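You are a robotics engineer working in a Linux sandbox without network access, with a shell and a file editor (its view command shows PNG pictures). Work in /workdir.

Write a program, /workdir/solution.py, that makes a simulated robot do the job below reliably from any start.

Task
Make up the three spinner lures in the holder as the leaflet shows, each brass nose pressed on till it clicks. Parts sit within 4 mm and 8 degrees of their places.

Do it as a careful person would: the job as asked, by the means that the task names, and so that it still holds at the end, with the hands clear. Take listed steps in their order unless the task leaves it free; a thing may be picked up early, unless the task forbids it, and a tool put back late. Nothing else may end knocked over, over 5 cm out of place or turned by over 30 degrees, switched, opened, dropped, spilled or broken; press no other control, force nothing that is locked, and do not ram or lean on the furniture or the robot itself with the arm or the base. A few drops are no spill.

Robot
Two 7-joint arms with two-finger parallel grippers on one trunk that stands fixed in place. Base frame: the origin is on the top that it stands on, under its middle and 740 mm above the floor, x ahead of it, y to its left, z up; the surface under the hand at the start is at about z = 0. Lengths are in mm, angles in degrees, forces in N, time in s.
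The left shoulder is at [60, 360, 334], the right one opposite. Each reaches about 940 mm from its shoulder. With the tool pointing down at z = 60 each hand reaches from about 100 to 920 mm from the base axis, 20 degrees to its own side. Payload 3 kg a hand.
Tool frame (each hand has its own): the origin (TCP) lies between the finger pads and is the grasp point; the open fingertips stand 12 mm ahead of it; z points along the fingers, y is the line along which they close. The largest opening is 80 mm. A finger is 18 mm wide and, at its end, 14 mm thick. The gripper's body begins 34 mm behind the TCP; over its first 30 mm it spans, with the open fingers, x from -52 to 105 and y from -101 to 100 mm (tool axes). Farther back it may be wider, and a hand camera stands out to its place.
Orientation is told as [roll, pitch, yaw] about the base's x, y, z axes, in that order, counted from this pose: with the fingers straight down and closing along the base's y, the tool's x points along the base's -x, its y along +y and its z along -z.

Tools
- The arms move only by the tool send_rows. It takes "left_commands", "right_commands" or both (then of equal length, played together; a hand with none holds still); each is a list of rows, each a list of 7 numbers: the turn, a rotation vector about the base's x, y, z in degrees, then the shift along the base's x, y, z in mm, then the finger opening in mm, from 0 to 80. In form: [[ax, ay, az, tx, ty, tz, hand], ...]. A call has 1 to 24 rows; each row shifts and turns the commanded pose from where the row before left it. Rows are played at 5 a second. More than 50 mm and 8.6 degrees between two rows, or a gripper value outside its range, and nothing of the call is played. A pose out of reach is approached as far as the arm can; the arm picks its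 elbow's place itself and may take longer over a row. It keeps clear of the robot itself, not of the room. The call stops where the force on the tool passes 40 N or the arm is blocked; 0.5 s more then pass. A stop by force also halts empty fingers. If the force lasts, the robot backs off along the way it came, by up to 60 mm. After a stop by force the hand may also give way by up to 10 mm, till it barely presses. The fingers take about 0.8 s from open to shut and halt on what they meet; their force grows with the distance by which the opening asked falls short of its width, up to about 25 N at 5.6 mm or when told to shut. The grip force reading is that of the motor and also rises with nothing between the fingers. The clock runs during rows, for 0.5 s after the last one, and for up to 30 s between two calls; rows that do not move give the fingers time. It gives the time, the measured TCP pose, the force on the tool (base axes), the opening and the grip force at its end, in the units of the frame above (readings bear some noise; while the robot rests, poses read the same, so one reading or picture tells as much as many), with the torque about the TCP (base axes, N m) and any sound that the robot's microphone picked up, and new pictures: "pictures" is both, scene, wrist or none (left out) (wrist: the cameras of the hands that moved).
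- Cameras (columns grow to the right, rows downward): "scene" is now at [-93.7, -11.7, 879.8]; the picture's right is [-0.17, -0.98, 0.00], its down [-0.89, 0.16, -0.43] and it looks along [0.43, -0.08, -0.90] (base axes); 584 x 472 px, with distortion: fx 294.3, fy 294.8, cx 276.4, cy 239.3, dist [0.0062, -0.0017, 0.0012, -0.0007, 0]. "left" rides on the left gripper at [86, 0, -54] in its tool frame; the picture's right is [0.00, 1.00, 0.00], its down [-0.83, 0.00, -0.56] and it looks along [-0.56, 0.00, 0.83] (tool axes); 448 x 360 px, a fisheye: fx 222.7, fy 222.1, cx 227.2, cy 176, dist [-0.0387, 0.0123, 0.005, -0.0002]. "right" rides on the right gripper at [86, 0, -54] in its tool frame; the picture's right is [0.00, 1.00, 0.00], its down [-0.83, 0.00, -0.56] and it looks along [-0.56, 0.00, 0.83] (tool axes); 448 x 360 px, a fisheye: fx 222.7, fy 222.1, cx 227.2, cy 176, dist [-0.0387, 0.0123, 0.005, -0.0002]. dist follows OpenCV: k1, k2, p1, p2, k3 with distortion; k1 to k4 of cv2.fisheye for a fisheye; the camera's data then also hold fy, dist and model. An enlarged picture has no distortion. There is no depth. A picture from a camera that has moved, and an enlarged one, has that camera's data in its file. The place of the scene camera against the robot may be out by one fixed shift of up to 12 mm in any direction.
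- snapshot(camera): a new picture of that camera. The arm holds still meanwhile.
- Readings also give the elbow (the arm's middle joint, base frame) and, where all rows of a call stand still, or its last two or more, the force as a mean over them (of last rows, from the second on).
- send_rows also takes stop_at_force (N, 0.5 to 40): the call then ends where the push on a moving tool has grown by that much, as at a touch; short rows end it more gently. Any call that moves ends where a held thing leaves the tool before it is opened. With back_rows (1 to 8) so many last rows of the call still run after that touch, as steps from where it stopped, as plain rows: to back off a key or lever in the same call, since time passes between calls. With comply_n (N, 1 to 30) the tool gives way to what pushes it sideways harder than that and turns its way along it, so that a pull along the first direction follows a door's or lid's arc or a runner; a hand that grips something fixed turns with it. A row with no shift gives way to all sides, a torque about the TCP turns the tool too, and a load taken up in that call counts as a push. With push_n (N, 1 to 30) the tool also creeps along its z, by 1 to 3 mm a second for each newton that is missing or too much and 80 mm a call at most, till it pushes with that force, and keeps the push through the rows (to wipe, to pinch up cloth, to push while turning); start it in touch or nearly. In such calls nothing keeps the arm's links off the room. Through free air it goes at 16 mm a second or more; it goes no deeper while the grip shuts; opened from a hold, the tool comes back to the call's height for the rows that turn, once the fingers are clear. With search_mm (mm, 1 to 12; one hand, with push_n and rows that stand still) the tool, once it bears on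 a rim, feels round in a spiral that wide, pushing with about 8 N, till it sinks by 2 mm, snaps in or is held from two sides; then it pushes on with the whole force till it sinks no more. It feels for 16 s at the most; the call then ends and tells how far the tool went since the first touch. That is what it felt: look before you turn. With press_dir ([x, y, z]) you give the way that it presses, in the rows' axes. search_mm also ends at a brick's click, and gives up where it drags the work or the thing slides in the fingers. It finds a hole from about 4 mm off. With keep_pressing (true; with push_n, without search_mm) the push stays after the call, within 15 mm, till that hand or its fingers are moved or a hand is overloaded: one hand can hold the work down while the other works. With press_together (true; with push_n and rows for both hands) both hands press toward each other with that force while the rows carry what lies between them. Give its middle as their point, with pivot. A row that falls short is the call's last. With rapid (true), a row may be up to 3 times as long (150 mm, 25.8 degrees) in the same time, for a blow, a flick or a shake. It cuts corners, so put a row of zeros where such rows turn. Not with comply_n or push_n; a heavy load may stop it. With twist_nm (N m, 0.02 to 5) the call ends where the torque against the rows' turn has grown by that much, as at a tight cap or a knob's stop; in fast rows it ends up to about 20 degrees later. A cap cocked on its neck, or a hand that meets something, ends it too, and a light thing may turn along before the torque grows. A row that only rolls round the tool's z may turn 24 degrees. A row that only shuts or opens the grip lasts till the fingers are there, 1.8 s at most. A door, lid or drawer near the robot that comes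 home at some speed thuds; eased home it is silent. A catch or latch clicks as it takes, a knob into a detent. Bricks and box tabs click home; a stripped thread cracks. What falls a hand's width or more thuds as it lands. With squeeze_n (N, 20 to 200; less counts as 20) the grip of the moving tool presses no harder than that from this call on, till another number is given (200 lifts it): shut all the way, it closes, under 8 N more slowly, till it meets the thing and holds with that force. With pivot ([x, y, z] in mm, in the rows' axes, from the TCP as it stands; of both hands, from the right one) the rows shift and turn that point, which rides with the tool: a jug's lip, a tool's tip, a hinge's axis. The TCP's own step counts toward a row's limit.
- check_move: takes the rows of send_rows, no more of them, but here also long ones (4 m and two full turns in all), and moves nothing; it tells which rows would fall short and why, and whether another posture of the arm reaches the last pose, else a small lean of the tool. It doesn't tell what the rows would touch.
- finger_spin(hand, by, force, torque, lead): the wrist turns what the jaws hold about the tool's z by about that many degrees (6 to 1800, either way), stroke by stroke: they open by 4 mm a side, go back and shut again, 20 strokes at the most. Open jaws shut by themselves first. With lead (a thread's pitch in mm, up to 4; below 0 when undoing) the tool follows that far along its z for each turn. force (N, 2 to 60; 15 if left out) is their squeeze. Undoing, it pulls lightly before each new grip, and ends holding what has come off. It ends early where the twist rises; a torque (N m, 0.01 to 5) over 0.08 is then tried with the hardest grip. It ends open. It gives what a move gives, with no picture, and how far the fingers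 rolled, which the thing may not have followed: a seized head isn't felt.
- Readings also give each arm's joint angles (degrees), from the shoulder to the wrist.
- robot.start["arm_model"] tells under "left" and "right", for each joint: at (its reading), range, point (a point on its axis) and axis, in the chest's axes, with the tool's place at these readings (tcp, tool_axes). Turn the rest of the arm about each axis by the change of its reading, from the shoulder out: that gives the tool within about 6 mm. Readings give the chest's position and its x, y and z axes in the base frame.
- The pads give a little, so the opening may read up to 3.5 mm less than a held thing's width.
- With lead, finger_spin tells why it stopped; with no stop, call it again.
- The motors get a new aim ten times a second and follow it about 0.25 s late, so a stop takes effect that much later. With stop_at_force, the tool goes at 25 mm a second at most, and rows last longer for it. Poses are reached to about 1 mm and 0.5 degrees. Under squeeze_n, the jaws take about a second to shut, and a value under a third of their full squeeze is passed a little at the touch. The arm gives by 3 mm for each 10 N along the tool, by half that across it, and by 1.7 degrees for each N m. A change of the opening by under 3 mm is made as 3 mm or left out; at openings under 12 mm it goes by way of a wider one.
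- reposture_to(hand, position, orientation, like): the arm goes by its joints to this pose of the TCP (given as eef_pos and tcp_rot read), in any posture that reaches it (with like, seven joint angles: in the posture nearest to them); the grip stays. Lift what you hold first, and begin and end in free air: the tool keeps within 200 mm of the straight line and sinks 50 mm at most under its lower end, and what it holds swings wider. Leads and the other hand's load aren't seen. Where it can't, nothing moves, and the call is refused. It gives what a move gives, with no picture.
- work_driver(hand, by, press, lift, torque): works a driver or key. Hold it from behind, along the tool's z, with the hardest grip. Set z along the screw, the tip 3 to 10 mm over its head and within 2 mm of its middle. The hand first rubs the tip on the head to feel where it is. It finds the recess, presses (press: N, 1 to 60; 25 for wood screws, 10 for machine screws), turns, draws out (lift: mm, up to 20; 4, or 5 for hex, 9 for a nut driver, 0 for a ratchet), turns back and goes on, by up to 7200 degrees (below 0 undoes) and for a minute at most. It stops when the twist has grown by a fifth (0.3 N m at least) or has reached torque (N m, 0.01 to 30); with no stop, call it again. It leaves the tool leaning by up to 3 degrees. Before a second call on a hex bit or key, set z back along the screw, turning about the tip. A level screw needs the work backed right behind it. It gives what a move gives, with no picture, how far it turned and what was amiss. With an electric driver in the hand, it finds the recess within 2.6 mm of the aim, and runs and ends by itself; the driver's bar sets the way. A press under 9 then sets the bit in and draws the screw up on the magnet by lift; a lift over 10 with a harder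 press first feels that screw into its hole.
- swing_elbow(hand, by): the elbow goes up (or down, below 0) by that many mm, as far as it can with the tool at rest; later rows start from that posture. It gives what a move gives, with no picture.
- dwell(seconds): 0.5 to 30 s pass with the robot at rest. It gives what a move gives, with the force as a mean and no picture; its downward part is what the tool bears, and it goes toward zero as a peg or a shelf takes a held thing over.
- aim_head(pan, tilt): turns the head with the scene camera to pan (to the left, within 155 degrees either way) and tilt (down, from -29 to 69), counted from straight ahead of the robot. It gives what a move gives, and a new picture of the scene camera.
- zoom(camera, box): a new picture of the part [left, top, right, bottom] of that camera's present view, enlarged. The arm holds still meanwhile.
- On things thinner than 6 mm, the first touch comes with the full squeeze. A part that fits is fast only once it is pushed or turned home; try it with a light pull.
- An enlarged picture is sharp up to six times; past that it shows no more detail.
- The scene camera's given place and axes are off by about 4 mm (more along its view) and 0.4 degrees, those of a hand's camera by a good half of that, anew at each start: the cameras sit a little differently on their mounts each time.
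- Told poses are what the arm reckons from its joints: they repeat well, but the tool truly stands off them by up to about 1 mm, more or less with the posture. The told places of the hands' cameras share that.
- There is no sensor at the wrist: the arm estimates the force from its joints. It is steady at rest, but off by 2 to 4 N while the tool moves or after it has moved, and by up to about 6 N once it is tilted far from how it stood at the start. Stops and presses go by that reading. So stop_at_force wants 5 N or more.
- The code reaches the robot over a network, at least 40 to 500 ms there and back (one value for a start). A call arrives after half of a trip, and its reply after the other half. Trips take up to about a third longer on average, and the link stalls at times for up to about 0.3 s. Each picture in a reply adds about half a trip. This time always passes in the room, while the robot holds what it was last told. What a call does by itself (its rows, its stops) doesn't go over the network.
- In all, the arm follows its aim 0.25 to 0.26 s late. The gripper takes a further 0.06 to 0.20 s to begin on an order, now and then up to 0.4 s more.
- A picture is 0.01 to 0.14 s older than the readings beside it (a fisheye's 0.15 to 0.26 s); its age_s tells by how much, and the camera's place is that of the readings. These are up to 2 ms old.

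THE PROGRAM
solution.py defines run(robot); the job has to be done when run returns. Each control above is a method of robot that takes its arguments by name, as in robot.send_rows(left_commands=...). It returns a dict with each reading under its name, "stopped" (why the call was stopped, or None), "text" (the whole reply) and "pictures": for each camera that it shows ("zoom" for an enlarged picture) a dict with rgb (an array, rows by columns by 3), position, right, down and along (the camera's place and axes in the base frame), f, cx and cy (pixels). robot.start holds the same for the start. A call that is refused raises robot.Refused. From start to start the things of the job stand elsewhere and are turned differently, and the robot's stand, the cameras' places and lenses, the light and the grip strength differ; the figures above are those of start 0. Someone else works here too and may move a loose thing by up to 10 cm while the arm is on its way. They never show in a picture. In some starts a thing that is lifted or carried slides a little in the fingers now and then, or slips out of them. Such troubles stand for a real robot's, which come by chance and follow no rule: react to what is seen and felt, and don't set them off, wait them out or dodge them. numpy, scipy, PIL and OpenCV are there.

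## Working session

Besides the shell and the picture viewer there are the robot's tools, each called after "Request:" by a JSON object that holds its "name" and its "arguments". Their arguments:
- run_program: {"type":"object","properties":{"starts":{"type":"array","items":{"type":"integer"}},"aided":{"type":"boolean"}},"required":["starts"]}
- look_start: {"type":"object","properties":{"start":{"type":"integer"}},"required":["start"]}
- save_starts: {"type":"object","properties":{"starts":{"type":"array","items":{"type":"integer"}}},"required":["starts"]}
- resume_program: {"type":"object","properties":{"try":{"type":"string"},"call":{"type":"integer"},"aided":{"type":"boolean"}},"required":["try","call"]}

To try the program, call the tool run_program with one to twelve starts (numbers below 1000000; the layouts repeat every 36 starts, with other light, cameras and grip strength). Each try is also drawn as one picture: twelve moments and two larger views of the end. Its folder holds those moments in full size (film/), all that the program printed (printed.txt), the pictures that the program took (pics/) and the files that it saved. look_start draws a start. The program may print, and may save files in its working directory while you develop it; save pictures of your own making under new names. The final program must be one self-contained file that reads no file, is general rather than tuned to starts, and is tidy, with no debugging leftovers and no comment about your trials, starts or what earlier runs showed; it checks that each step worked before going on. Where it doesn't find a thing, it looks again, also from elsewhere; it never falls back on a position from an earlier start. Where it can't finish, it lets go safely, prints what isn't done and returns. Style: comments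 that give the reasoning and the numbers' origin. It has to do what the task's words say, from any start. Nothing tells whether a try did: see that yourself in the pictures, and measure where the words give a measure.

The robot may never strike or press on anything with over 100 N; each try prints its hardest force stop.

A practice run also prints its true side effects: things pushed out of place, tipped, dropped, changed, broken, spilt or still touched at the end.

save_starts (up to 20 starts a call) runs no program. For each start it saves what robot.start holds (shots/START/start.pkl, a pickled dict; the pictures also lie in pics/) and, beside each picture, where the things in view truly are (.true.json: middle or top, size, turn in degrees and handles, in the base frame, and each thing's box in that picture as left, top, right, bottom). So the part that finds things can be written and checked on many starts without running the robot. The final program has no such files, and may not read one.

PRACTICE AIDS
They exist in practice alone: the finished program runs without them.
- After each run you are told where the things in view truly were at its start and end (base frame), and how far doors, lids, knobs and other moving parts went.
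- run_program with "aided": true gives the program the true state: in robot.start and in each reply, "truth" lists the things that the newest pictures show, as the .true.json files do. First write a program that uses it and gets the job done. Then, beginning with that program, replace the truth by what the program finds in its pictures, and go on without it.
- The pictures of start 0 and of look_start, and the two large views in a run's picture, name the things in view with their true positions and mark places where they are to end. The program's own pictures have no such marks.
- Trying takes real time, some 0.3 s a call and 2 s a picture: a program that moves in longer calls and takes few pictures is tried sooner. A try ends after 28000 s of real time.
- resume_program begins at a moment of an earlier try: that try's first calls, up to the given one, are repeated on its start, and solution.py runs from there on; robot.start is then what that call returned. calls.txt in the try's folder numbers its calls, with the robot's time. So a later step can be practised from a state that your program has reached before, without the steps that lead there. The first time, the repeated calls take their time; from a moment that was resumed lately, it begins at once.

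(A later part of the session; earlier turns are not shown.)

View /workdir/v/m.png

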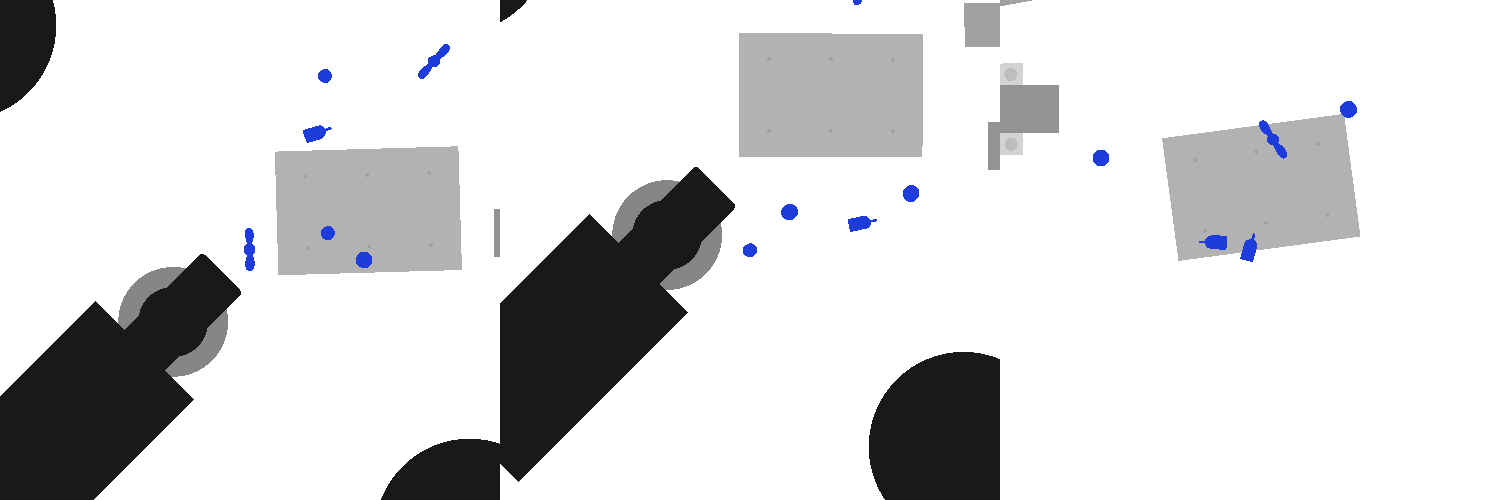

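View /workdir/runs/021_start149/film.png

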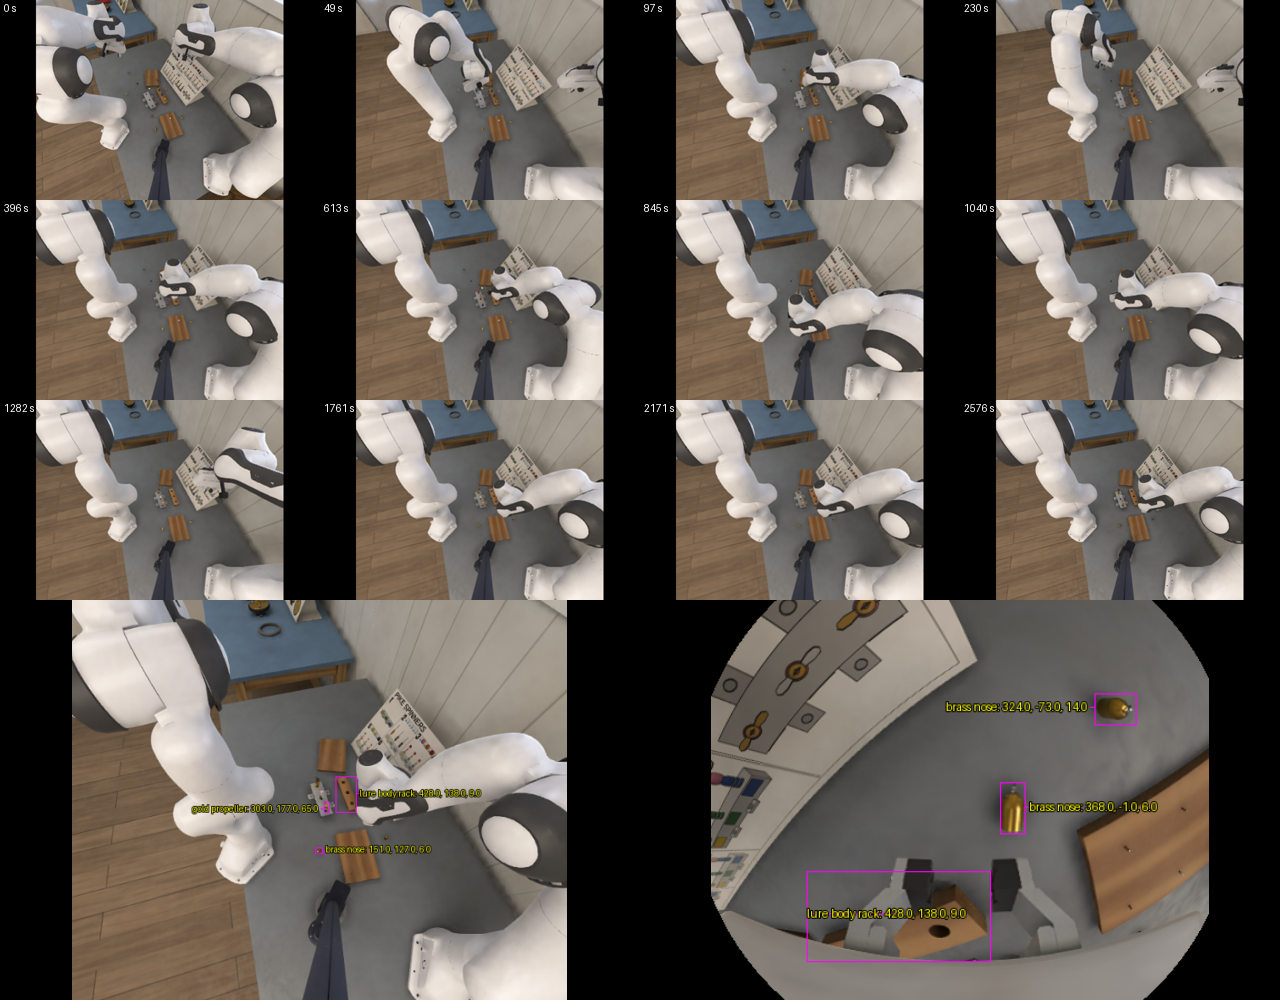

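```bash
cd /workdir; ls; wc -l src/*.py dev/*.py; cat mk.sh; ls runs | tail -20
```

```text
an1.py
an2.py
cam.py
dev
ex
ik_a.py
mk.sh
mont.py
pics
runs
shots
solution.py
src
st2.py
start0
stat1.py
tl.py
tl2.py
v
    29 src/a_head.py
    93 src/b_geom.py
    97 src/c_room.py
   269 src/d_arm.py
   231 src/e_fit.py
    63 src/f_things.py
   194 src/g_bench.py
   129 src/h_know.py
   283 src/i_scout.py
   217 src/j_plan.py
   432 src/k_job.py
    29 dev/cam.py
    18 dev/d1.py
    68 dev/d2.py
    13 dev/data.py
    11 dev/draw.py
     7 dev/ed.py
    20 dev/f1.py
    72 dev/hook.py
    15 dev/lib.py
    13 dev/mont.py
    22 dev/off.py
    16 dev/ov.py
    16 dev/s1.py
    32 dev/s2.py
   123 dev/sim.py
    12 dev/sv.py
    12 dev/t1.py
     9 dev/t10.py
    13 dev/t11.py
     5 dev/t12.py
     4 dev/t2.py
    31 dev/t3.py
     5 dev/t4.py
     8 dev/t5.py
    12 dev/t6.py
    43 dev/t7.py
     8 dev/t8.py
    15 dev/t9.py
  2689 total
#!/bin/sh
cd /workdir; cat src/*.py "$@" > solution.py; python -m pyflakes solution.py 2>/dev/null; python -c "import ast;ast.parse(open('/workdir/solution.py').read())"
017_start114
017_start115
017_start116
017_start117
017_start118
018_start119
018_start120
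018_start121
018_start122
018_start123
018_start124
018_start125
018_start126
018_start127
019_start144
020_start144
021_start146
021_start149
021_start152
021_start154
```

```bash
cd /workdir; cat src/a_head.py src/b_geom.py src/c_room.py src/d_arm.py
```

```text
"""Make up the three spinner lures in the holder, as the leaflet shows.

The head camera maps the bench. The hand cameras, set right on the holder's holes, then measure
each part by fitting its outline in two views. Every grip is planned against the map, for whichever
arm reaches it better, and every step is checked by feel, sight or sound before the next begins.

Lengths are in mm, angles in degrees, forces in N; places are in the robot's base frame.
"""
import heapq
import itertools
from dataclasses import dataclass, field, replace
from functools import cached_property

import cv2
import numpy as np
from scipy.optimize import least_squares, linear_sum_assignment
from scipy.spatial.transform import Rotation

UP = np.array([0.0, 0.0, 1.0])


class Setback(Exception):
    """A step did not work out. The caller looks again and tries anew."""


class Lost(Setback):
    """A part was searched for everywhere in vain."""


# ---------------------------------------------------------------------------------------------
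# Geometry and pictures
# ---------------------------------------------------------------------------------------------

FINGERS_DOWN = np.diag([-1.0, 1.0, -1.0])  # the tool's axes at roll = pitch = yaw = 0


def unit(v):
    return v / np.maximum(np.linalg.norm(v, axis=-1, keepdims=True), 1e-9)


def heading(yaw):
    return np.array([np.cos(np.radians(yaw)), np.sin(np.radians(yaw)), 0.0])


def yaw_of(v):
    return np.degrees(np.arctan2(v[1], v[0]))


def level_distance(a, b):
    return np.hypot(a[0] - b[0], a[1] - b[1])


def at_height(place, z):
    return np.array([place[0], place[1], z], float)


def turn(rotation_vector):
    return cv2.Rodrigues(np.radians(np.array(rotation_vector, float)))[0]


def turn_between(old, new):
    """The rotation vector that takes the old axes to the new ones."""
    rotation = new @ np.swapaxes(old, -1, -2)
    skew = (rotation - np.swapaxes(rotation, -1, -2))[..., [2, 0, 1], [1, 2, 0]]
    angle = np.arctan2(np.linalg.norm(skew, axis=-1), np.einsum("...ii", rotation) - 1)
    return unit(skew) * np.degrees(angle)[..., None]


def tool_axes(yaw, tilt=0.0):
    """Fingers closing level. A tilt above 0 leans the hand toward `yaw` and raises its camera."""
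    return turn(yaw * UP) @ turn([0.0, tilt, 0.0]) @ FINGERS_DOWN


class Picture:
    """A picture with its camera's place (`eye`) and axes (columns: right, down, along)."""

    def __init__(self, data):
        self.rgb = np.ascontiguousarray(data["rgb"])
        self.eye = np.array(data["position"], float)
        self.axes = np.array([data["right"], data["down"], data["along"]], float).T
        self.focal = np.array([data["f"], data.get("fy", data["f"])], float)
        self.centre = np.array([data["cx"], data["cy"]], float)
        self.fisheye = data.get("model") == "fisheye"
        self.edge_maps = {}

    def corrected(self, error):
        """The same picture from a camera shifted by error[:3] and turned by error[3:] (own axes)."""
        other = object.__new__(Picture)
        other.__dict__.update(self.__dict__)
        other.eye = self.eye + self.axes @ error[:3]
        other.axes = self.axes @ turn(error[3:])
        return other

    def project(self, points):
        """Pixels of the points. All measuring is done in enlarged pictures, which have no
        distortion; whole ones only serve to aim these, so their few pixels of it are left out."""
        local = (points - self.eye) @ self.axes
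        if self.fisheye:
            off_axis = np.linalg.norm(local[..., :2], axis=-1, keepdims=True)
            return self.centre + self.focal * unit(local[..., :2]) * np.arctan2(off_axis, local[..., 2:])
        return self.centre + self.focal * local[..., :2] / np.maximum(local[..., 2:], 1e-6)

    def pixels_per_mm(self, place):
        return self.focal[0] / ((place - self.eye) @ self.axes[:, 2])

    def sample(self, points):
        """Colours at a 2-D array of points, and which of these lie in the picture."""
        pixels = self.project(points).astype(np.float32)
        size = np.array(self.rgb.shape[1::-1])
        inside = ((pixels >= 1) & (pixels <= size - 2)).all(axis=-1)
        return cv2.remap(self.rgb, pixels[..., 0], pixels[..., 1], cv2.INTER_LINEAR), inside

    def box_round(self, place, reach):
        """The box to enlarge so as to see all that lies within `reach` of the place."""
        corners = self.project(place + reach * np.vstack([self.axes.T[:2], -self.axes.T[:2]]))
        size = np.array(self.rgb.shape[1::-1], float) - 1
        # Past six times an enlargement shows no more detail.
        half = np.clip(np.ptp(corners, axis=0).max() / 2, size.max() / 14, size.min() / 2)
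        middle = np.clip(self.project(place), half, size - half)
        return [float(v) for v in (*(middle - half), *(middle + half))]


# ---------------------------------------------------------------------------------------------
# What the hands must keep clear of
# ---------------------------------------------------------------------------------------------

ROOMY = 15.0  # more clearance than this is no better
TIGHT = 1.5   # less than this counts as a collision


def block(place, yaw, length, width, top, rounding=0.0):
    """An obstacle: an upright prism on a rectangle, grown all round by `rounding`."""
    return tuple(map(float, (*place[:2], *heading(yaw)[:2], length / 2, width / 2, rounding, top)))


def post(place, radius, top):
    return block(place, 0, 0, 0, top, radius)


def grown(obstacle, wider, taller):
    return (*obstacle[:-2], obstacle[-2] + wider, obstacle[-1] + taller)


def beside(obstacle, points):
    """Level distance of the points from an obstacle's outline, below 0 inside it."""
    x, y, cos, sin, half_length, half_width, rounding, _ = obstacle
    dx, dy = points[..., 0] - x, points[..., 1] - y
    along, across = np.abs(dx * cos + dy * sin) - half_length, np.abs(dy * cos - dx * sin) - half_width
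    outside = np.hypot(np.maximum(along, 0), np.maximum(across, 0))
    return outside + np.minimum(np.maximum(along, across), 0) - rounding


def clearance(obstacles, points, radii):
    """Least level gap between each set of balls (sets, balls, 3) and the obstacles.

    Heights are known far better than outlines, so whatever a ball passes over by more than the
    arm's 1.2 mm of error does not count. Nothing overhangs: a pose that is clear can always be
    reached and left straight up and down.
    """
    if len(points) == 0:
        return np.zeros(0)
    radii = np.broadcast_to(radii, points.shape[1])
    underside = points[..., 2] - radii - 1.2
    lowest = underside.min(axis=1)
    gaps = np.where(lowest < 0, -ROOMY, ROOMY)
    middles = points[:, ::7].mean(axis=1)
    spreads = (level_distance(points.T, middles.T[:, None]).T + radii).max(axis=1)
    for obstacle in obstacles:
        near = np.flatnonzero((gaps >= 0) & (lowest < obstacle[-1]) & (beside(obstacle, middles) < spreads + gaps))
        if len(near):
            sets, balls = np.nonzero(underside[near] < obstacle[-1])
            found = beside(obstacle, points[near[sets], balls]) - radii[balls]
            gaps[near] = np.minimum(gaps[near], np.minimum.reduceat(found, np.searchsorted(sets, range(len(near)))))
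    return gaps


def covered_by(obstacles, place):
    """A test for points near the place that the obstacles hide from a camera."""
    near = [obstacle for obstacle in obstacles if beside(obstacle, place) < 130]

    def hidden(points, eye):
        rays = points[:, None] + np.arange(1.5, 110, 3)[:, None] * unit(eye - points)[:, None]
        blocked = np.zeros(len(points), bool)
        for obstacle in near:
            blocked |= ((beside(obstacle, rays) < 0) & (rays[..., 2] < obstacle[-1])).any(axis=1)
        return blocked

    return hidden


def box_skin(x, y, z, spacing, radius):
    """Balls (x, y, z, radius) on the faces of a box."""
    ticks = [np.linspace(low, high, int(np.ceil(abs(high - low) / spacing)) + 1) for low, high in (x, y, z)]
    grid = np.stack(np.meshgrid(*ticks), axis=-1).reshape(-1, 3)
    on_face = ((grid == [x[0], y[0], z[0]]) | (grid == [x[1], y[1], z[1]])).any(axis=1)
    return np.c_[grid[on_face], np.full(on_face.sum(), radius)]


# The hand in the tool frame, from its data sheet and pictures of it. A finger is given from its
# pad's face outward: the tip, and the shank that flares toward the palm.
FINGER = np.vstack([box_skin((-9, 9), (0, 14), (-6, 12), 4.5, 0), box_skin((-10, 10), (4, 20), (-16, -7), 7, 1),
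                    box_skin((-10, 10), (6, 27), (-34, -17), 9, 2)])
HAND = np.vstack([box_skin((-32, 32), (-101, 101), (-46, -34), 11, 4),      # palm
                  box_skin((-52, 32), (-101, 101), (-100, -46), 18, 4),     # its back, with the camera's clamp
                  box_skin((32, 96), (-45, 45), (-60, -47), 13, 4),         # camera
                  box_skin((32, 112), (-45, 45), (-100, -64), 18, 4),
                  [(0, 0, -z, 52) for z in range(130, 260, 30)]])           # flange and last joint


def hand_balls(places, axes, openings, load=()):
    """The balls of the hand and its `load` at each of several tool poses, and their radii."""
    balls = np.vstack([FINGER, FINGER * [1, -1, 1, 1], HAND, *load]).astype(np.float32)
    points = np.float32(places)[:, None] + balls[:, :3] @ np.swapaxes(np.float32(axes), 1, 2)
    outward = (np.reshape(openings, (-1, 1)) / 2 * axes[:, :, 1])[:, None]
    points[:, :len(FINGER)] += outward
    points[:, len(FINGER):2 * len(FINGER)] -= outward
    return points, balls[:, 3]


# ---------------------------------------------------------------------------------------------
# The arms
# ---------------------------------------------------------------------------------------------

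# The most that each joint turns in one call. Short stretches pin the robot's own path to the checked one.
STRIDE = np.array([35, 30, 40, 35, 70, 60, 110])


class Kinematics:
    """An arm's joints, from the robot's own model. All methods work on many postures at once."""

    def __init__(self, start, side):
        model = start["arm_model"][side]
        chest, origin = np.array(start["chest axes"]).T, np.array(start["chest position"])
        self.at, self.limits = np.array(model["at"]), np.array(model["range"])
        self.points = np.array(model["point"]) @ chest.T + origin
        self.axes = unit(np.array(model["axis"]) @ chest.T)
        self.tcp = chest @ model["tcp"] + origin
        self.tool = chest @ np.array(model["tool_axes"]).T
        self.crosses = [np.cross(np.eye(3), axis) for axis in self.axes]

    def forward(self, postures):
        """Tool places and axes, and a point on each joint's axis with that axis."""
        rotation, shift = np.tile(np.eye(3), (len(postures), 1, 1)), np.zeros((len(postures), 3))
        points, axes = [], []
        for point, axis, cross, angle in zip(self.points, self.axes, self.crosses, np.radians(postures - self.at).T):
            points.append(rotation @ point + shift)
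            axes.append(rotation @ axis)
            angle = angle[:, None, None]
            rotation = rotation @ (np.eye(3) + np.sin(angle) * cross + (1 - np.cos(angle)) * (cross @ cross))
            shift = points[-1] - rotation @ point
        return rotation @ self.tcp + shift, rotation @ self.tool, np.stack(points, 1), np.stack(axes, 1)

    def margins(self, postures):
        return np.minimum(postures - self.limits[:, 0], self.limits[:, 1] - postures)

    def refine(self, places, axes, postures):
        """Postures for the tool poses, from first guesses, and their strain (inf: out of reach).

        Damped least squares. The spare freedom keeps the joints off their limits and the elbow
        upright, for there the robot's own solver follows straight rows without swinging it.
        """
        postures, lever, steps = np.array(postures, float), 300.0, 28
        for step in range(steps):
            place, tool, points, joint_axes = self.forward(postures)
            error = np.c_[places - place, lever * np.radians(turn_between(tool, axes))]
            miss = np.linalg.norm(error, axis=1)
            error *= (130 / np.maximum(miss, 130))[:, None]
            jacobian = np.concatenate([np.cross(joint_axes, place[:, None] - points), lever * joint_axes], axis=2)
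            inverse = jacobian @ np.linalg.inv(np.swapaxes(jacobian, 1, 2) @ jacobian + 25 * np.eye(6))
            ease = 0.4 * np.sign(self.limits.mean(axis=1) - postures) * np.maximum(20 - self.margins(postures), 0)
            ease[:, 2:4] = postures[:, 2:4] * [-0.2, 0]
            ease *= step < steps - 5
            error -= np.radians(np.einsum("nj,njk->nk", ease, jacobian))
            postures += np.degrees(np.einsum("njk,nk->nj", inverse, error)) + ease
            postures = np.clip(postures, *self.limits.T)
        margins = self.margins(postures)
        strain = np.maximum(20 - margins, 0).sum(axis=1) + np.abs(postures) @ [0, 0, 0.3, 0, 0.04, 0, 0]
        # Straight rows need reach to spare. The elbow is stretched at 27 degrees, and 55 leave 20 mm;
        # the wrist is stretched at 0.
        strain += np.maximum(75 - postures[:, 3], 0) + np.maximum(20 - postures[:, 5], 0)
        return postures, np.where((miss < 0.5) & (margins.min(axis=1) > 4) & (postures[:, 3] > 55), strain, np.inf)

    def solve(self, places, axes):
        """The least strained posture for each tool pose, and its strain."""
        places, axes, rolls = np.asarray(places), np.asarray(axes), (-160, -45, 70)
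        guesses = np.repeat([[[0.0, 15, 0, 120, 0, 45, roll]] for roll in rolls], len(places), axis=1)
        guesses[..., 0] = self.axes[0, 2] * yaw_of((places - self.points[0]).T)
        postures, strain = self.refine(np.vstack([places] * len(rolls)), np.vstack([axes] * len(rolls)),
                                       guesses.reshape(-1, 7))
        best = strain.reshape(len(rolls), -1).argmin(axis=0) * len(places) + np.arange(len(places))
        return postures[best], strain[best]

    def link_balls(self, postures):
        """Balls for the wrist and the outer half of the forearm, and their radii."""
        _, _, points, axes = self.forward(postures)
        elbow, wrist, pitch_axis = points[:, 3], points[:, 5], axes[:, 5]
        balls = [wrist + 35 * pitch_axis, wrist - 35 * pitch_axis, 0.75 * wrist + 0.25 * elbow, (wrist + elbow) / 2]
        return np.stack(balls, axis=1).astype(np.float32), np.full(len(balls), 70, np.float32)


@dataclass(eq=False)
class Pose:
    """A tool pose for an arm. `posture` holds the tool `rise` above it."""
    arm: "Arm"
    place: np.ndarray
    axes: np.ndarray
    rise: float
    posture: np.ndarray
    room: float  # the hand's clearance
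    cost: float

    @property
    def price(self):
        """The cost, and more where a posture much like this one has gone wrong before."""
        return self.cost + sum(80 * np.exp(-np.sum((self.posture - bad) ** 2) / 25 ** 2) for bad in self.arm.shunned)

    def shun(self):
        self.arm.shunned.append(self.posture)


class Arm:
    """One arm with its hand and camera. It follows the commanded pose, as rows are relative to it."""

    def __init__(self, robot, side, home, hub):
        """`home` is the posture it is parked in, `hub` a place where the hand is free to turn."""
        self.robot, self.side, self.home, self.hub = robot, side, np.array(home, float), hub
        self.joints = Kinematics(robot.start, side)
        self.base, self.home_place = self.joints.points[0], self.joints.forward(self.home[None])[0][0]
        self.heard, self.shunned = [], []
        self.read(robot.start)
        self.aim, self.aim_axes, self.opening = self.place, self.axes, min(self.gap, 80.0)
        data = robot.start["pictures"].get(side) or robot.snapshot(camera=side)["pictures"][side]
        self.camera = Picture(data)
        self.mount = self.axes.T @ (self.camera.eye - self.place), self.axes.T @ self.camera.axes
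        self.camera_error = np.zeros(6)

    def read(self, reply):
        side = self.side
        self.place = np.array(reply[f"{side}_eef_pos"], float)
        self.axes = Rotation.from_euler("xyz", reply[f"{side}_tcp_rot"], degrees=True).as_matrix() @ FINGERS_DOWN
        self.posture = np.array(reply[f"{side}_joint angles"], float)
        self.force = np.array(reply[f"{side}_contact_force"], float)
        self.gap = reply[f"{side}_finger_gap"]
        self.stopped = reply.get("stopped")
        if reply.get("heard"):
            self.heard.append(str(reply["heard"]))

    def rows(self, rows, **options):
        self.read(self.robot.send_rows(**{f"{self.side}_commands": np.asarray(rows, float).tolist()}, **options))

    def move(self, place, axes=None, step=30.0, touch=None, loaded=False):
        """Go straight to a pose and let the arm settle. False if a touch of `touch` N came first.

        A `loaded` arm is pressing on something, so it is not expected to arrive.
        """
        place, axes = np.array(place, float), self.aim_axes if axes is None else axes
        shift, rotation = place - self.aim, turn_between(self.aim_axes, axes)
        count = int(max(np.linalg.norm(shift) / step, np.linalg.norm(rotation) / 8)) + 1
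        rows = [[*rotation / count, *shift / count, self.opening]] * count + [[0] * 6 + [self.opening]] * 2
        for first in range(0, len(rows), 24):
            self.rows(rows[first:first + 24], **({"stop_at_force": touch} if touch else {}))
            if self.stopped:
                self.aim, self.aim_axes = self.place, self.axes
                if touch and "force" in self.stopped:
                    return False
                raise Setback(f"the {self.side} arm {self.stopped}")
        self.aim, self.aim_axes = place, axes
        astray = np.linalg.norm(self.place - place) > 3 or np.linalg.norm(turn_between(self.axes, axes)) > 2.5
        if astray and not loaded:
            self.aim, self.aim_axes = self.place, self.axes
            raise Setback(f"the {self.side} arm fell short")
        return True

    def trim(self, place):
        """Take up the half millimetre by which friction in the joints leaves the tool off its aim."""
        for _ in range(2):
            if level_distance(self.place, place) > 0.25 or abs(self.place[2] - place[2]) > 0.5:
                self.move(self.aim + place - self.place)

    def set_fingers(self, opening):
        self.opening = float(min(opening, 80))
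        self.rows([[0] * 6 + [self.opening]] * 3)

    def rate(self, obstacles, places, axes, opening, rise=0.0, shifts=((0, 0, 0),)):
        """A Pose for each of the tool poses, to be come down on from `rise` above it.

        The cost grows with strain and tightness. It is inf where the arm cannot go, or the hand is
        not clear at each of the `shifts`, which are given in its own axes.
        """
        places, axes = np.reshape(places, (-1, 3)), np.reshape(axes, (-1, 3, 3))
        opening, rise = np.broadcast_to(opening, len(places)), np.broadcast_to(rise, len(places))
        postures, cost = np.zeros((len(places), 7)), np.full(len(places), np.inf)
        room = np.full(len(places), ROOMY)
        for shift in shifts:
            free = room >= TIGHT
            balls = hand_balls((places + axes @ shift)[free], axes[free], opening[free])
            room[free] = np.minimum(room[free], clearance(obstacles, *balls))
        free = room >= TIGHT
        if free.any():
            low, strain = self.joints.solve(places[free], axes[free])
            postures[free], strain_above = self.joints.refine((places + np.outer(rise, UP))[free], axes[free], low)
            least = np.minimum(room[free], clearance(obstacles, *self.joints.link_balls(low)))
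            cost[free] = np.where(least >= TIGHT, np.maximum(strain, strain_above) + 100 / np.maximum(least, TIGHT), np.inf)
        return [Pose(self, *values) for values in zip(places, axes, rise, postures, room, cost)]

    def stopovers(self, ends):
        """Postures to go by between two: above each end, on from there to the hub, and drawn up high."""
        places, axes, _, _ = self.joints.forward(ends)
        raised = [places + lift * UP for lift in (50, 130, 230)]
        targets = raised + [raised[1] + share * (self.hub - raised[1]) for share in (0.2, 0.5, 1)]
        postures, strain = self.joints.refine(np.vstack(targets), *(np.concatenate([v] * len(targets)) for v in (axes, ends)))
        return [*postures[np.isfinite(strain)], *(np.array([end[0], -15, 0, 115, 0, 80, end[6]]) for end in ends)]

    def route(self, obstacles, goal, load, barred):
        """The shortest clear way to a posture by the stopovers (A*), as a list of postures."""
        def balls(postures):
            hand = hand_balls(*self.joints.forward(postures)[:2], self.gap, load)
            return [np.concatenate(pair, axis=axis) for pair, axis in zip(zip(hand, self.joints.link_balls(postures)), (1, 0))]

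        def length(a, b):
            return np.linalg.norm((b - a) / STRIDE)

        # Keep 8 mm over and beside everything, or what the ends of the way leave of that.
        ends, things = np.array([self.posture, goal]), []
        at_ends = balls(ends)
        for thing in [*obstacles, post(self.base, 2000, 0)]:
            room = clearance([grown(thing, 0, 8)], *at_ends).min()
            things.append(grown(thing, 7, 8) if room >= 8 else grown(thing, min(clearance([thing], *at_ends).min(), 8) - 1, 0))

        def clear(a, b):
            return (not any(length(a, c) + length(b, d) < 0.3 for c, d in barred)
                    and clearance(things, *balls(np.linspace(a, b, int(np.abs(b - a).max() / 2) + 4))).min() >= 0)

        stops, queue, reached = [*ends, *self.stopovers(ends)], [(0, 0, [0])], set()
        while queue:
            _, gone, path = heapq.heappop(queue)
            if path[-1] in reached or len(path) > 1 and not clear(stops[path[-2]], stops[path[-1]]):
                continue
            if path[-1] == 1:
                return [stops[index] for index in path]
            reached.add(path[-1])
            for index, stop in enumerate(stops):
                further = gone + length(stops[path[-1]], stop) + 0.5
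                heapq.heappush(queue, (further + length(stop, goal), further, path + [index]))
        raise Setback(f"no clear way for the {self.side} arm")

    def travel(self, obstacles, goal, load=()):
        """Go by the joints to the posture `goal`, over or round the obstacles.

        `load` holds balls (x, y, z, radius) in the tool frame that stand for a carried thing.
        """
        barred = []  # stretches that the robot has refused, as it keeps clear of itself
        for _ in range(3):
            route = self.route(obstacles, goal, load, barred)
            try:
                for a, b in zip(route, route[1:]):
                    for posture in np.linspace(a, b, int(np.ceil((np.abs(b - a) / STRIDE).max())) + 1)[1:]:
                        self.reposture(posture)
                return
            except self.robot.Refused:
                barred += [(a, b), (self.posture, b)]
        raise Setback(f"the {self.side} arm refuses the way")

    def reposture(self, posture):
        (place,), (axes,), _, _ = self.joints.forward(posture[None])
        angles = Rotation.from_matrix(axes @ FINGERS_DOWN).as_euler("xyz", degrees=True)
        self.read(self.robot.reposture_to(hand=self.side, position=place.tolist(), orientation=angles.tolist(),
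                                          like=posture.tolist()))
        if self.stopped or np.linalg.norm(self.place - place) > 3:
            self.aim, self.aim_axes = self.place, self.axes
            raise Setback(f"the {self.side} arm {self.stopped or 'fell short'}")
        self.aim, self.aim_axes = place, axes

    def look(self, place, reach):
        """An enlarged picture of what lies within `reach` of the place."""
        self.camera.eye, self.camera.axes = self.place + self.axes @ self.mount[0], self.axes @ self.mount[1]
        reply = self.robot.zoom(camera=self.side, box=self.camera.corrected(self.camera_error).box_round(place, reach))
        return Picture(reply["pictures"]["zoom"]).corrected(self.camera_error)

    def look_twice(self, place, reach, spread):
        """Two such pictures, from `spread` to either side of the present pose."""
        middle, pictures = self.aim, []
        for side in (-spread, spread):
            self.move(middle + side * self.aim_axes[:, 1])
            pictures.append(self.look(place, reach))
        return pictures
```

```bash
cd /workdir; cat src/e_fit.py src/f_things.py
```

```text
# ---------------------------------------------------------------------------------------------
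# Measuring things by their outlines
# ---------------------------------------------------------------------------------------------

def circle(radius, height, middle=(0, 0), sides=36):
    angles = np.linspace(0, 2 * np.pi, sides + 1)
    return np.c_[middle[0] + radius * np.cos(angles), middle[1] + radius * np.sin(angles), np.full(sides + 1, height)]


def lathed(*profile):
    """Points on a solid of revolution, from pairs of height and radius."""
    return np.vstack([circle(radius, height) for height, radius in profile])


def cuboid(length, width, height):
    return np.array(list(itertools.product((-length / 2, length / 2), (-width / 2, width / 2), (0, height))), float)


@dataclass(eq=False)
class Shape:
    """A thing's form in its own frame: z along its bore, from the middle of its underside."""
    name: str
    solids: list                              # point sets; the outline of each one's hull shows
    rims: list = field(default_factory=list)  # (closed line, normal of the face it lies on)
    spacing: float = 0.7                      # of the points taken along the outline

    def __post_init__(self):
        self.points = np.vstack(self.solids or [line for line, _ in self.rims])
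        core = self.solids[0] if self.solids else self.points
        self.middle = (core.min(axis=0) + core.max(axis=0)) / 2

    def edges(self, place, axes, picture, hidden=None):
        """Points on the edges that the camera sees of the thing, and the edges' directions."""
        lines, hulls = [], []
        for solid in self.solids:
            points = place + solid @ axes.T
            pixels = picture.project(points).astype(np.float32)
            corners = cv2.convexHull(pixels, returnPoints=False)[:, 0]
            lines.append(points[np.r_[corners, corners[0]]])
            hulls.append((pixels[corners], np.linalg.norm(points.mean(axis=0) - picture.eye)))
        for line, normal in self.rims:
            points = place + line @ axes.T
            if (axes @ normal) @ unit(picture.eye - points[0]) > 0.12:
                lines.append(points)
        points, tangents = [], []
        for index, line in enumerate(lines):
            steps = np.diff(line, axis=0)
            sight = unit(line[0] - picture.eye)
            length = np.r_[0, np.cumsum(np.linalg.norm(np.cross(steps, sight), axis=1) + 1e-9)]
            marks = np.arange(self.spacing / 2, length[-1], self.spacing)
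            step = np.searchsorted(length, marks) - 1
            dots = line[step] + steps[step] * ((marks - length[step]) / np.diff(length)[step])[:, None]
            shown = np.ones(len(dots), bool)
            if index < len(hulls):
                pixels = picture.project(dots)
                for hull, distance in hulls:
                    if distance < hulls[index][1]:
                        # A nearer solid covers what falls inside its outline.
                        sides, offsets = np.roll(hull, -1, axis=0) - hull, pixels[:, None] - hull
                        shown &= (sides[:, 0] * offsets[..., 1] - sides[:, 1] * offsets[..., 0] < 0).any(axis=1)
            points.append(dots[shown])
            tangents.append(unit(steps[step[shown]]))
        points, tangents = np.vstack(points), np.vstack(tangents)
        pixels = picture.project(points)
        shown = ((pixels > 0) & (pixels < picture.rgb.shape[1::-1])).all(axis=1)
        if hidden:
            shown &= ~hidden(points, picture.eye)
        return points[shown], tangents[shown]


@dataclass(eq=False)
class Fit:
    """A shape at a pose, with the share of its edges that the pictures bear out."""
    shape: Shape
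    place: np.ndarray
    axes: np.ndarray
    share: float = 0.0
    length: float = 0.0  # of the edges that ought to show
    mismatch: dict = None  # by colour: how far the thing looks from it

    @property
    def colour(self):
        return min(self.mismatch, key=self.mismatch.get)

    @property
    def evidence(self):
        # Clutter alone bears out about a third of any outline.
        return (self.share - 0.35) * self.length

    @property
    def middle(self):
        return self.place + self.axes @ self.shape.middle

    @property
    def points(self):
        return self.place + self.shape.points @ self.axes.T

    @property
    def tilt(self):
        return np.degrees(np.arccos(np.clip(self.axes[2, 2], -1, 1)))

    def turned(self, rotation_vector):
        """The same thing turned about its middle."""
        axes = turn(rotation_vector) @ self.axes
        return replace(self, place=self.middle - axes @ self.shape.middle, axes=axes)

    def seen_from(self, place, axes):
        """The same thing told in the frame of a tool at that pose."""
        return replace(self, place=(self.place - place) @ axes, axes=axes.T @ self.axes)

    def carried(self, place, axes):
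        """The reverse of seen_from."""
        return replace(self, place=place + axes @ self.place, axes=axes @ self.axes)


def edge_map(picture, blur):
    """Thinned edges as (cos, sin) of twice their direction, blurred; 1 on a clear edge."""
    maps = picture.edge_maps
    if "thin" not in maps:
        # On a log scale a black bead stands out as well as a white one.
        smooth = cv2.GaussianBlur(np.log(picture.rgb.astype(np.float32) + 20), (0, 0), 1.3)
        dx, dy = (cv2.Sobel(smooth, cv2.CV_32F, *order, scale=0.45) for order in ((1, 0), (0, 1)))
        doubled = np.dstack([(dx * dx - dy * dy).sum(axis=2), 2 * (dx * dy).sum(axis=2)])
        power = np.linalg.norm(doubled, axis=2)
        angle = np.arctan2(doubled[..., 1], doubled[..., 0]) / 2
        rows, columns = np.indices(power.shape, np.float32)
        crest = np.ones(power.shape, bool)
        for way in (1, -1):
            crest &= power >= cv2.remap(power, columns + way * np.cos(angle), rows + way * np.sin(angle), cv2.INTER_LINEAR)
        # Steps of more than some 6 % count in full, the grain of the picture hardly at all.
        maps["thin"] = doubled * (crest / (power + 0.06 ** 2))[..., None]
    blur = round(max(blur, 0.8), 1)
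    if blur not in maps:
        wide = cv2.GaussianBlur(maps["thin"], (0, 0), blur) * np.float32(blur * np.sqrt(2 * np.pi))
        maps[blur] = wide / np.maximum(np.linalg.norm(wide, axis=2, keepdims=True), 1)
    return maps[blur]


def edge_directions(picture, points, tangents):
    """What edge_map would hold at the points if the edges were there."""
    u, v = unit(picture.project(points + 0.1 * tangents) - picture.project(points)).T
    return np.stack([v * v - u * u, -2 * u * v], axis=-1)


def edges_across(picture, points, tangents, offsets):
    """Directions across the edges, and how well the picture shows each edge at the offsets."""
    across = unit(np.cross(points - picture.eye, tangents))
    pixels = picture.project(points[:, None] + offsets[:, None] * across[:, None]).astype(np.float32)
    found = cv2.remap(edge_map(picture, 1.0), pixels[..., 0], pixels[..., 1], cv2.INTER_LINEAR)
    match = np.einsum("nok,nk->no", found, edge_directions(picture, points, tangents))
    # Only edges within some 25 degrees of the right direction count.
    return across, np.maximum(3 * match - 2 * np.linalg.norm(found, axis=2), 0)


def refine(start, pictures, shifts, turns, frame=np.eye(3), reach=1.2, hidden=None):
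    """Slide a fit onto the edges in the pictures.

    `shifts` and `turns` tell how far it may be expected to lie off `start`, along and about the
    axes of `frame`; `reach` how far off an edge may be. `hidden` picks out points that are covered.
    """
    shape, middle, axes = start.shape, start.middle, start.axes
    # Unknowns: shift, turn, and a shift for each picture, as the arm's poses disagree a little.
    slack = [0.2 if len(pictures) > 1 else 0] * 3 * len(pictures)
    stiffness = 1 / np.maximum(np.r_[shifts, np.radians(turns), slack], 1e-4) ** 2
    change = np.zeros(len(stiffness))
    for scale in np.r_[np.geomspace(reach, 0.15, 11), 0.15, 0.15]:
        normal, pull, shown = np.diag(stiffness), -stiffness * change, []
        for index, picture in enumerate(pictures):
            own = slice(6 + 3 * index, 9 + 3 * index)
            points, tangents = shape.edges(middle + change[own] - axes @ shape.middle, axes, picture, hidden)
            if len(points) == 0:
                continue
            pixel = 1 / picture.pixels_per_mm(middle)
            width = max(scale, 0.8 * pixel)
            offsets = np.arange(-int(2.5 * width / pixel + 1), int(2.5 * width / pixel + 1) + 1) * pixel
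            across, found = edges_across(picture, points, tangents, offsets)
            found = found * np.exp(-0.5 * (offsets / width) ** 2)
            total = found.sum(axis=1)
            # Neighbouring points share their errors, hence the wide 3 * width.
            weight = total / (total + 0.7) / (3 * width) ** 2
            jacobian = np.zeros((len(points), len(change)))
            jacobian[:, :6], jacobian[:, own] = np.c_[across @ frame, np.cross(points - middle, across) @ frame], across
            normal += jacobian.T @ (jacobian * weight[:, None])
            pull += jacobian.T @ (weight * (found @ offsets) / (total + 1e-6))
            shown.append(found.max(axis=1))
        step = np.linalg.solve(normal, pull) * (1.5 if scale > 0.16 else 1)
        change += step
        middle, axes = middle + frame @ step[:3], turn(np.degrees(frame @ step[3:6])) @ axes
    shown = np.concatenate(shown or [[0.0]])
    return replace(start, place=middle - axes @ shape.middle, axes=axes,
                   share=float(np.minimum(shown / 0.6, 1).mean()), length=len(shown) * shape.spacing)


def scan(guesses, pictures, shifts, blur=0.8, hidden=None):
    """Each guess moved by that one of the shifts at which its edges match best, best first."""
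    results, views = [], []
    centre = guesses[0].middle
    for picture in pictures:
        per_mm = picture.pixels_per_mm(centre)
        shrink = min(1.0, 1.6 / (blur * per_mm))
        small = cv2.resize(edge_map(picture, blur * per_mm), None, fx=shrink, fy=shrink, interpolation=cv2.INTER_AREA)
        moves = np.round((picture.project(centre + shifts) - picture.project(centre)) * shrink).astype(int)
        views.append((picture, shrink, small, moves))
    for guess in guesses:
        scores, count = np.zeros(len(shifts)), 0
        for picture, shrink, small, moves in views:
            points, tangents = guess.shape.edges(guess.place, guess.axes, picture, hidden)
            if len(points) == 0:
                continue
            pixels = np.round((picture.project(points) + 0.5) * shrink - 0.5).astype(int)
            corner = pixels.min(axis=0)
            template = np.zeros((*(np.ptp(pixels, axis=0) + 1)[::-1], 2), np.float32)
            np.add.at(template, tuple((pixels - corner).T[::-1]), edge_directions(picture, points, tangents))
            left, top = corner + moves.min(axis=0)
            size = np.ptp(moves, axis=0) + template.shape[1::-1]
            window = cv2.warpAffine(small, np.float32([[1, 0, -left], [0, 1, -top]]), tuple(map(int, size)), flags=cv2.INTER_NEAREST)
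            scores += cv2.matchTemplate(window, template, cv2.TM_CCORR)[tuple((moves - moves.min(axis=0)).T[::-1])]
            count += len(points)
        best = scores.argmax()
        results.append(replace(guess, place=guess.place + shifts[best],
                               share=scores[best] / max(count, 1), length=count * guess.shape.spacing))
    return sorted(results, key=lambda fit: -fit.evidence)


def lattice(reach, step, heights=(0,)):
    """Shifts that cover a disc at each of the heights."""
    ticks = np.arange(-int(reach / step), int(reach / step) + 1) * step
    grid = np.stack(np.meshgrid(ticks, ticks, heights), axis=-1).reshape(-1, 3).astype(float)
    return grid[np.hypot(grid[:, 0], grid[:, 1]) <= reach]


# ---------------------------------------------------------------------------------------------
# The things of the job. Their sizes were measured in close-up pictures of the hand cameras.
# ---------------------------------------------------------------------------------------------

def bore_rims(height):
    return [(circle(1.8, 0), -UP), (circle(1.8, height), UP)]


def bead(name, height, radii):
    half = list(zip(np.multiply([0, 0.07, 0.2, 0.5], height), radii))
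    return Shape(name, [lathed(*half, *[(height - h, r) for h, r in half])], bore_rims(height))


def blade(way):
    outline, pitch = [(5, 2.6), (14, 4.8), (19.4, 4.0), (21.3, 1.9)], np.radians(36)
    return np.array([(way * along, way * side * half * np.cos(pitch) - way * skin * np.sin(pitch),
                      5 + side * half * np.sin(pitch) + skin * np.cos(pitch))
                     for along, half in outline for side in (-1, 1) for skin in (-0.4, 0.4)])


# A propeller's blades and a nose's eye lie along the x axis.
EYE = lathed((-0.4, 3.15), (0.4, 3.15))[:, [0, 2, 1]] + 23.7 * UP
BIG_BEAD = bead("big bead", 14, [5.45, 6.85, 7.5, 7.8])
SMALL_BEAD = bead("small bead", 11, [4.8, 5.5, 6.05, 6.4])
PROPELLER = Shape("propeller", [lathed((0, 5), (0.4, 5.4), (9.6, 5.4), (10, 5)), blade(1), blade(-1)], bore_rims(10))
NOSE = Shape("nose", [lathed((0, 6.35), (14.1, 6.35), (18.1, 5.2), (20.8, 2.1)), EYE], [(circle(2.35, 0), -UP)])
BODY = Shape("body", [lathed((0, 6.4), (1, 6.9), (32, 6.9), (40, 5.2)), lathed((40, 1.05), (87.3, 1.05), (90, 0))])


def slab(name, length, width, height, rims=()):
    top = cuboid(length, width, height)[[1, 3, 7, 5, 1]]
    return Shape(name, [cuboid(length, width, height)], [(top, UP), *rims], spacing=2.0)


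HOLDER_TOP, HOLE_PITCH, HOLE_RADIUS = 24.0, 60.0, 7.4
HOLE = Shape("hole", [], [(circle(HOLE_RADIUS, 0), UP)], spacing=1.0)
HOLES = Shape("holes", [], [(circle(HOLE_RADIUS, HOLDER_TOP, (k * HOLE_PITCH, 0)), UP) for k in (-1, 0, 1)], spacing=1.0)
HOLDER = slab("holder", 156, 48, HOLDER_TOP, HOLES.rims)
BOARD_TOP = 12.0
BOARD = slab("board", 184, 124, BOARD_TOP)
RACK = slab("rack", 160, 44, 18)
RACK_PITCH, RACK_FLOOR = 52.0, 4.0
LEVELS = np.array([0, RACK_FLOOR, BOARD_TOP, 18, HOLDER_TOP])  # of the tops that a part may rest on

# The leaflet, step by step: the part, the height at which its underside comes to sit, and its
# colour for the holes with the yellow, the green and the blue mark.
MARKS = ("yellow", "green", "blue")
LEAFLET = [(BODY, 6.0, MARKS),
           (BIG_BEAD, 46.0, ("red", "orange", "pink")),
           (PROPELLER, 60.0, ("gold", "silver", "gold")),
           (SMALL_BEAD, 70.0, ("black", "white", "yellow")),
           (NOSE, 82.0, ("brass", "brass", "brass"))]
SEAT = {shape: seat for shape, seat, _ in LEAFLET}
PALETTE = {shape: colours for shape, _, colours in LEAFLET}
WIRE_TIP = SEAT[BODY] + 90

# Red, green and blue over the strongest of them, and that one over the surroundings'.
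TINTS = {"red": (1, 0.33, 0.31, 1.3), "orange": (1, 0.53, 0.25, 1.3), "pink": (1, 0.61, 0.71, 1.3),
         "gold": (1, 0.75, 0.31, 1.3), "brass": (1, 0.75, 0.31, 1.3), "silver": (1, 0.98, 0.94, 1.3),
         "black": (1, 0.98, 0.97, 0.45), "white": (1, 0.97, 0.93, 1.3), "yellow": (1, 0.82, 0.25, 1.3),
         "green": (0.42, 1, 0.45, 1.3), "blue": (0.28, 0.48, 1, 1.3)}
```

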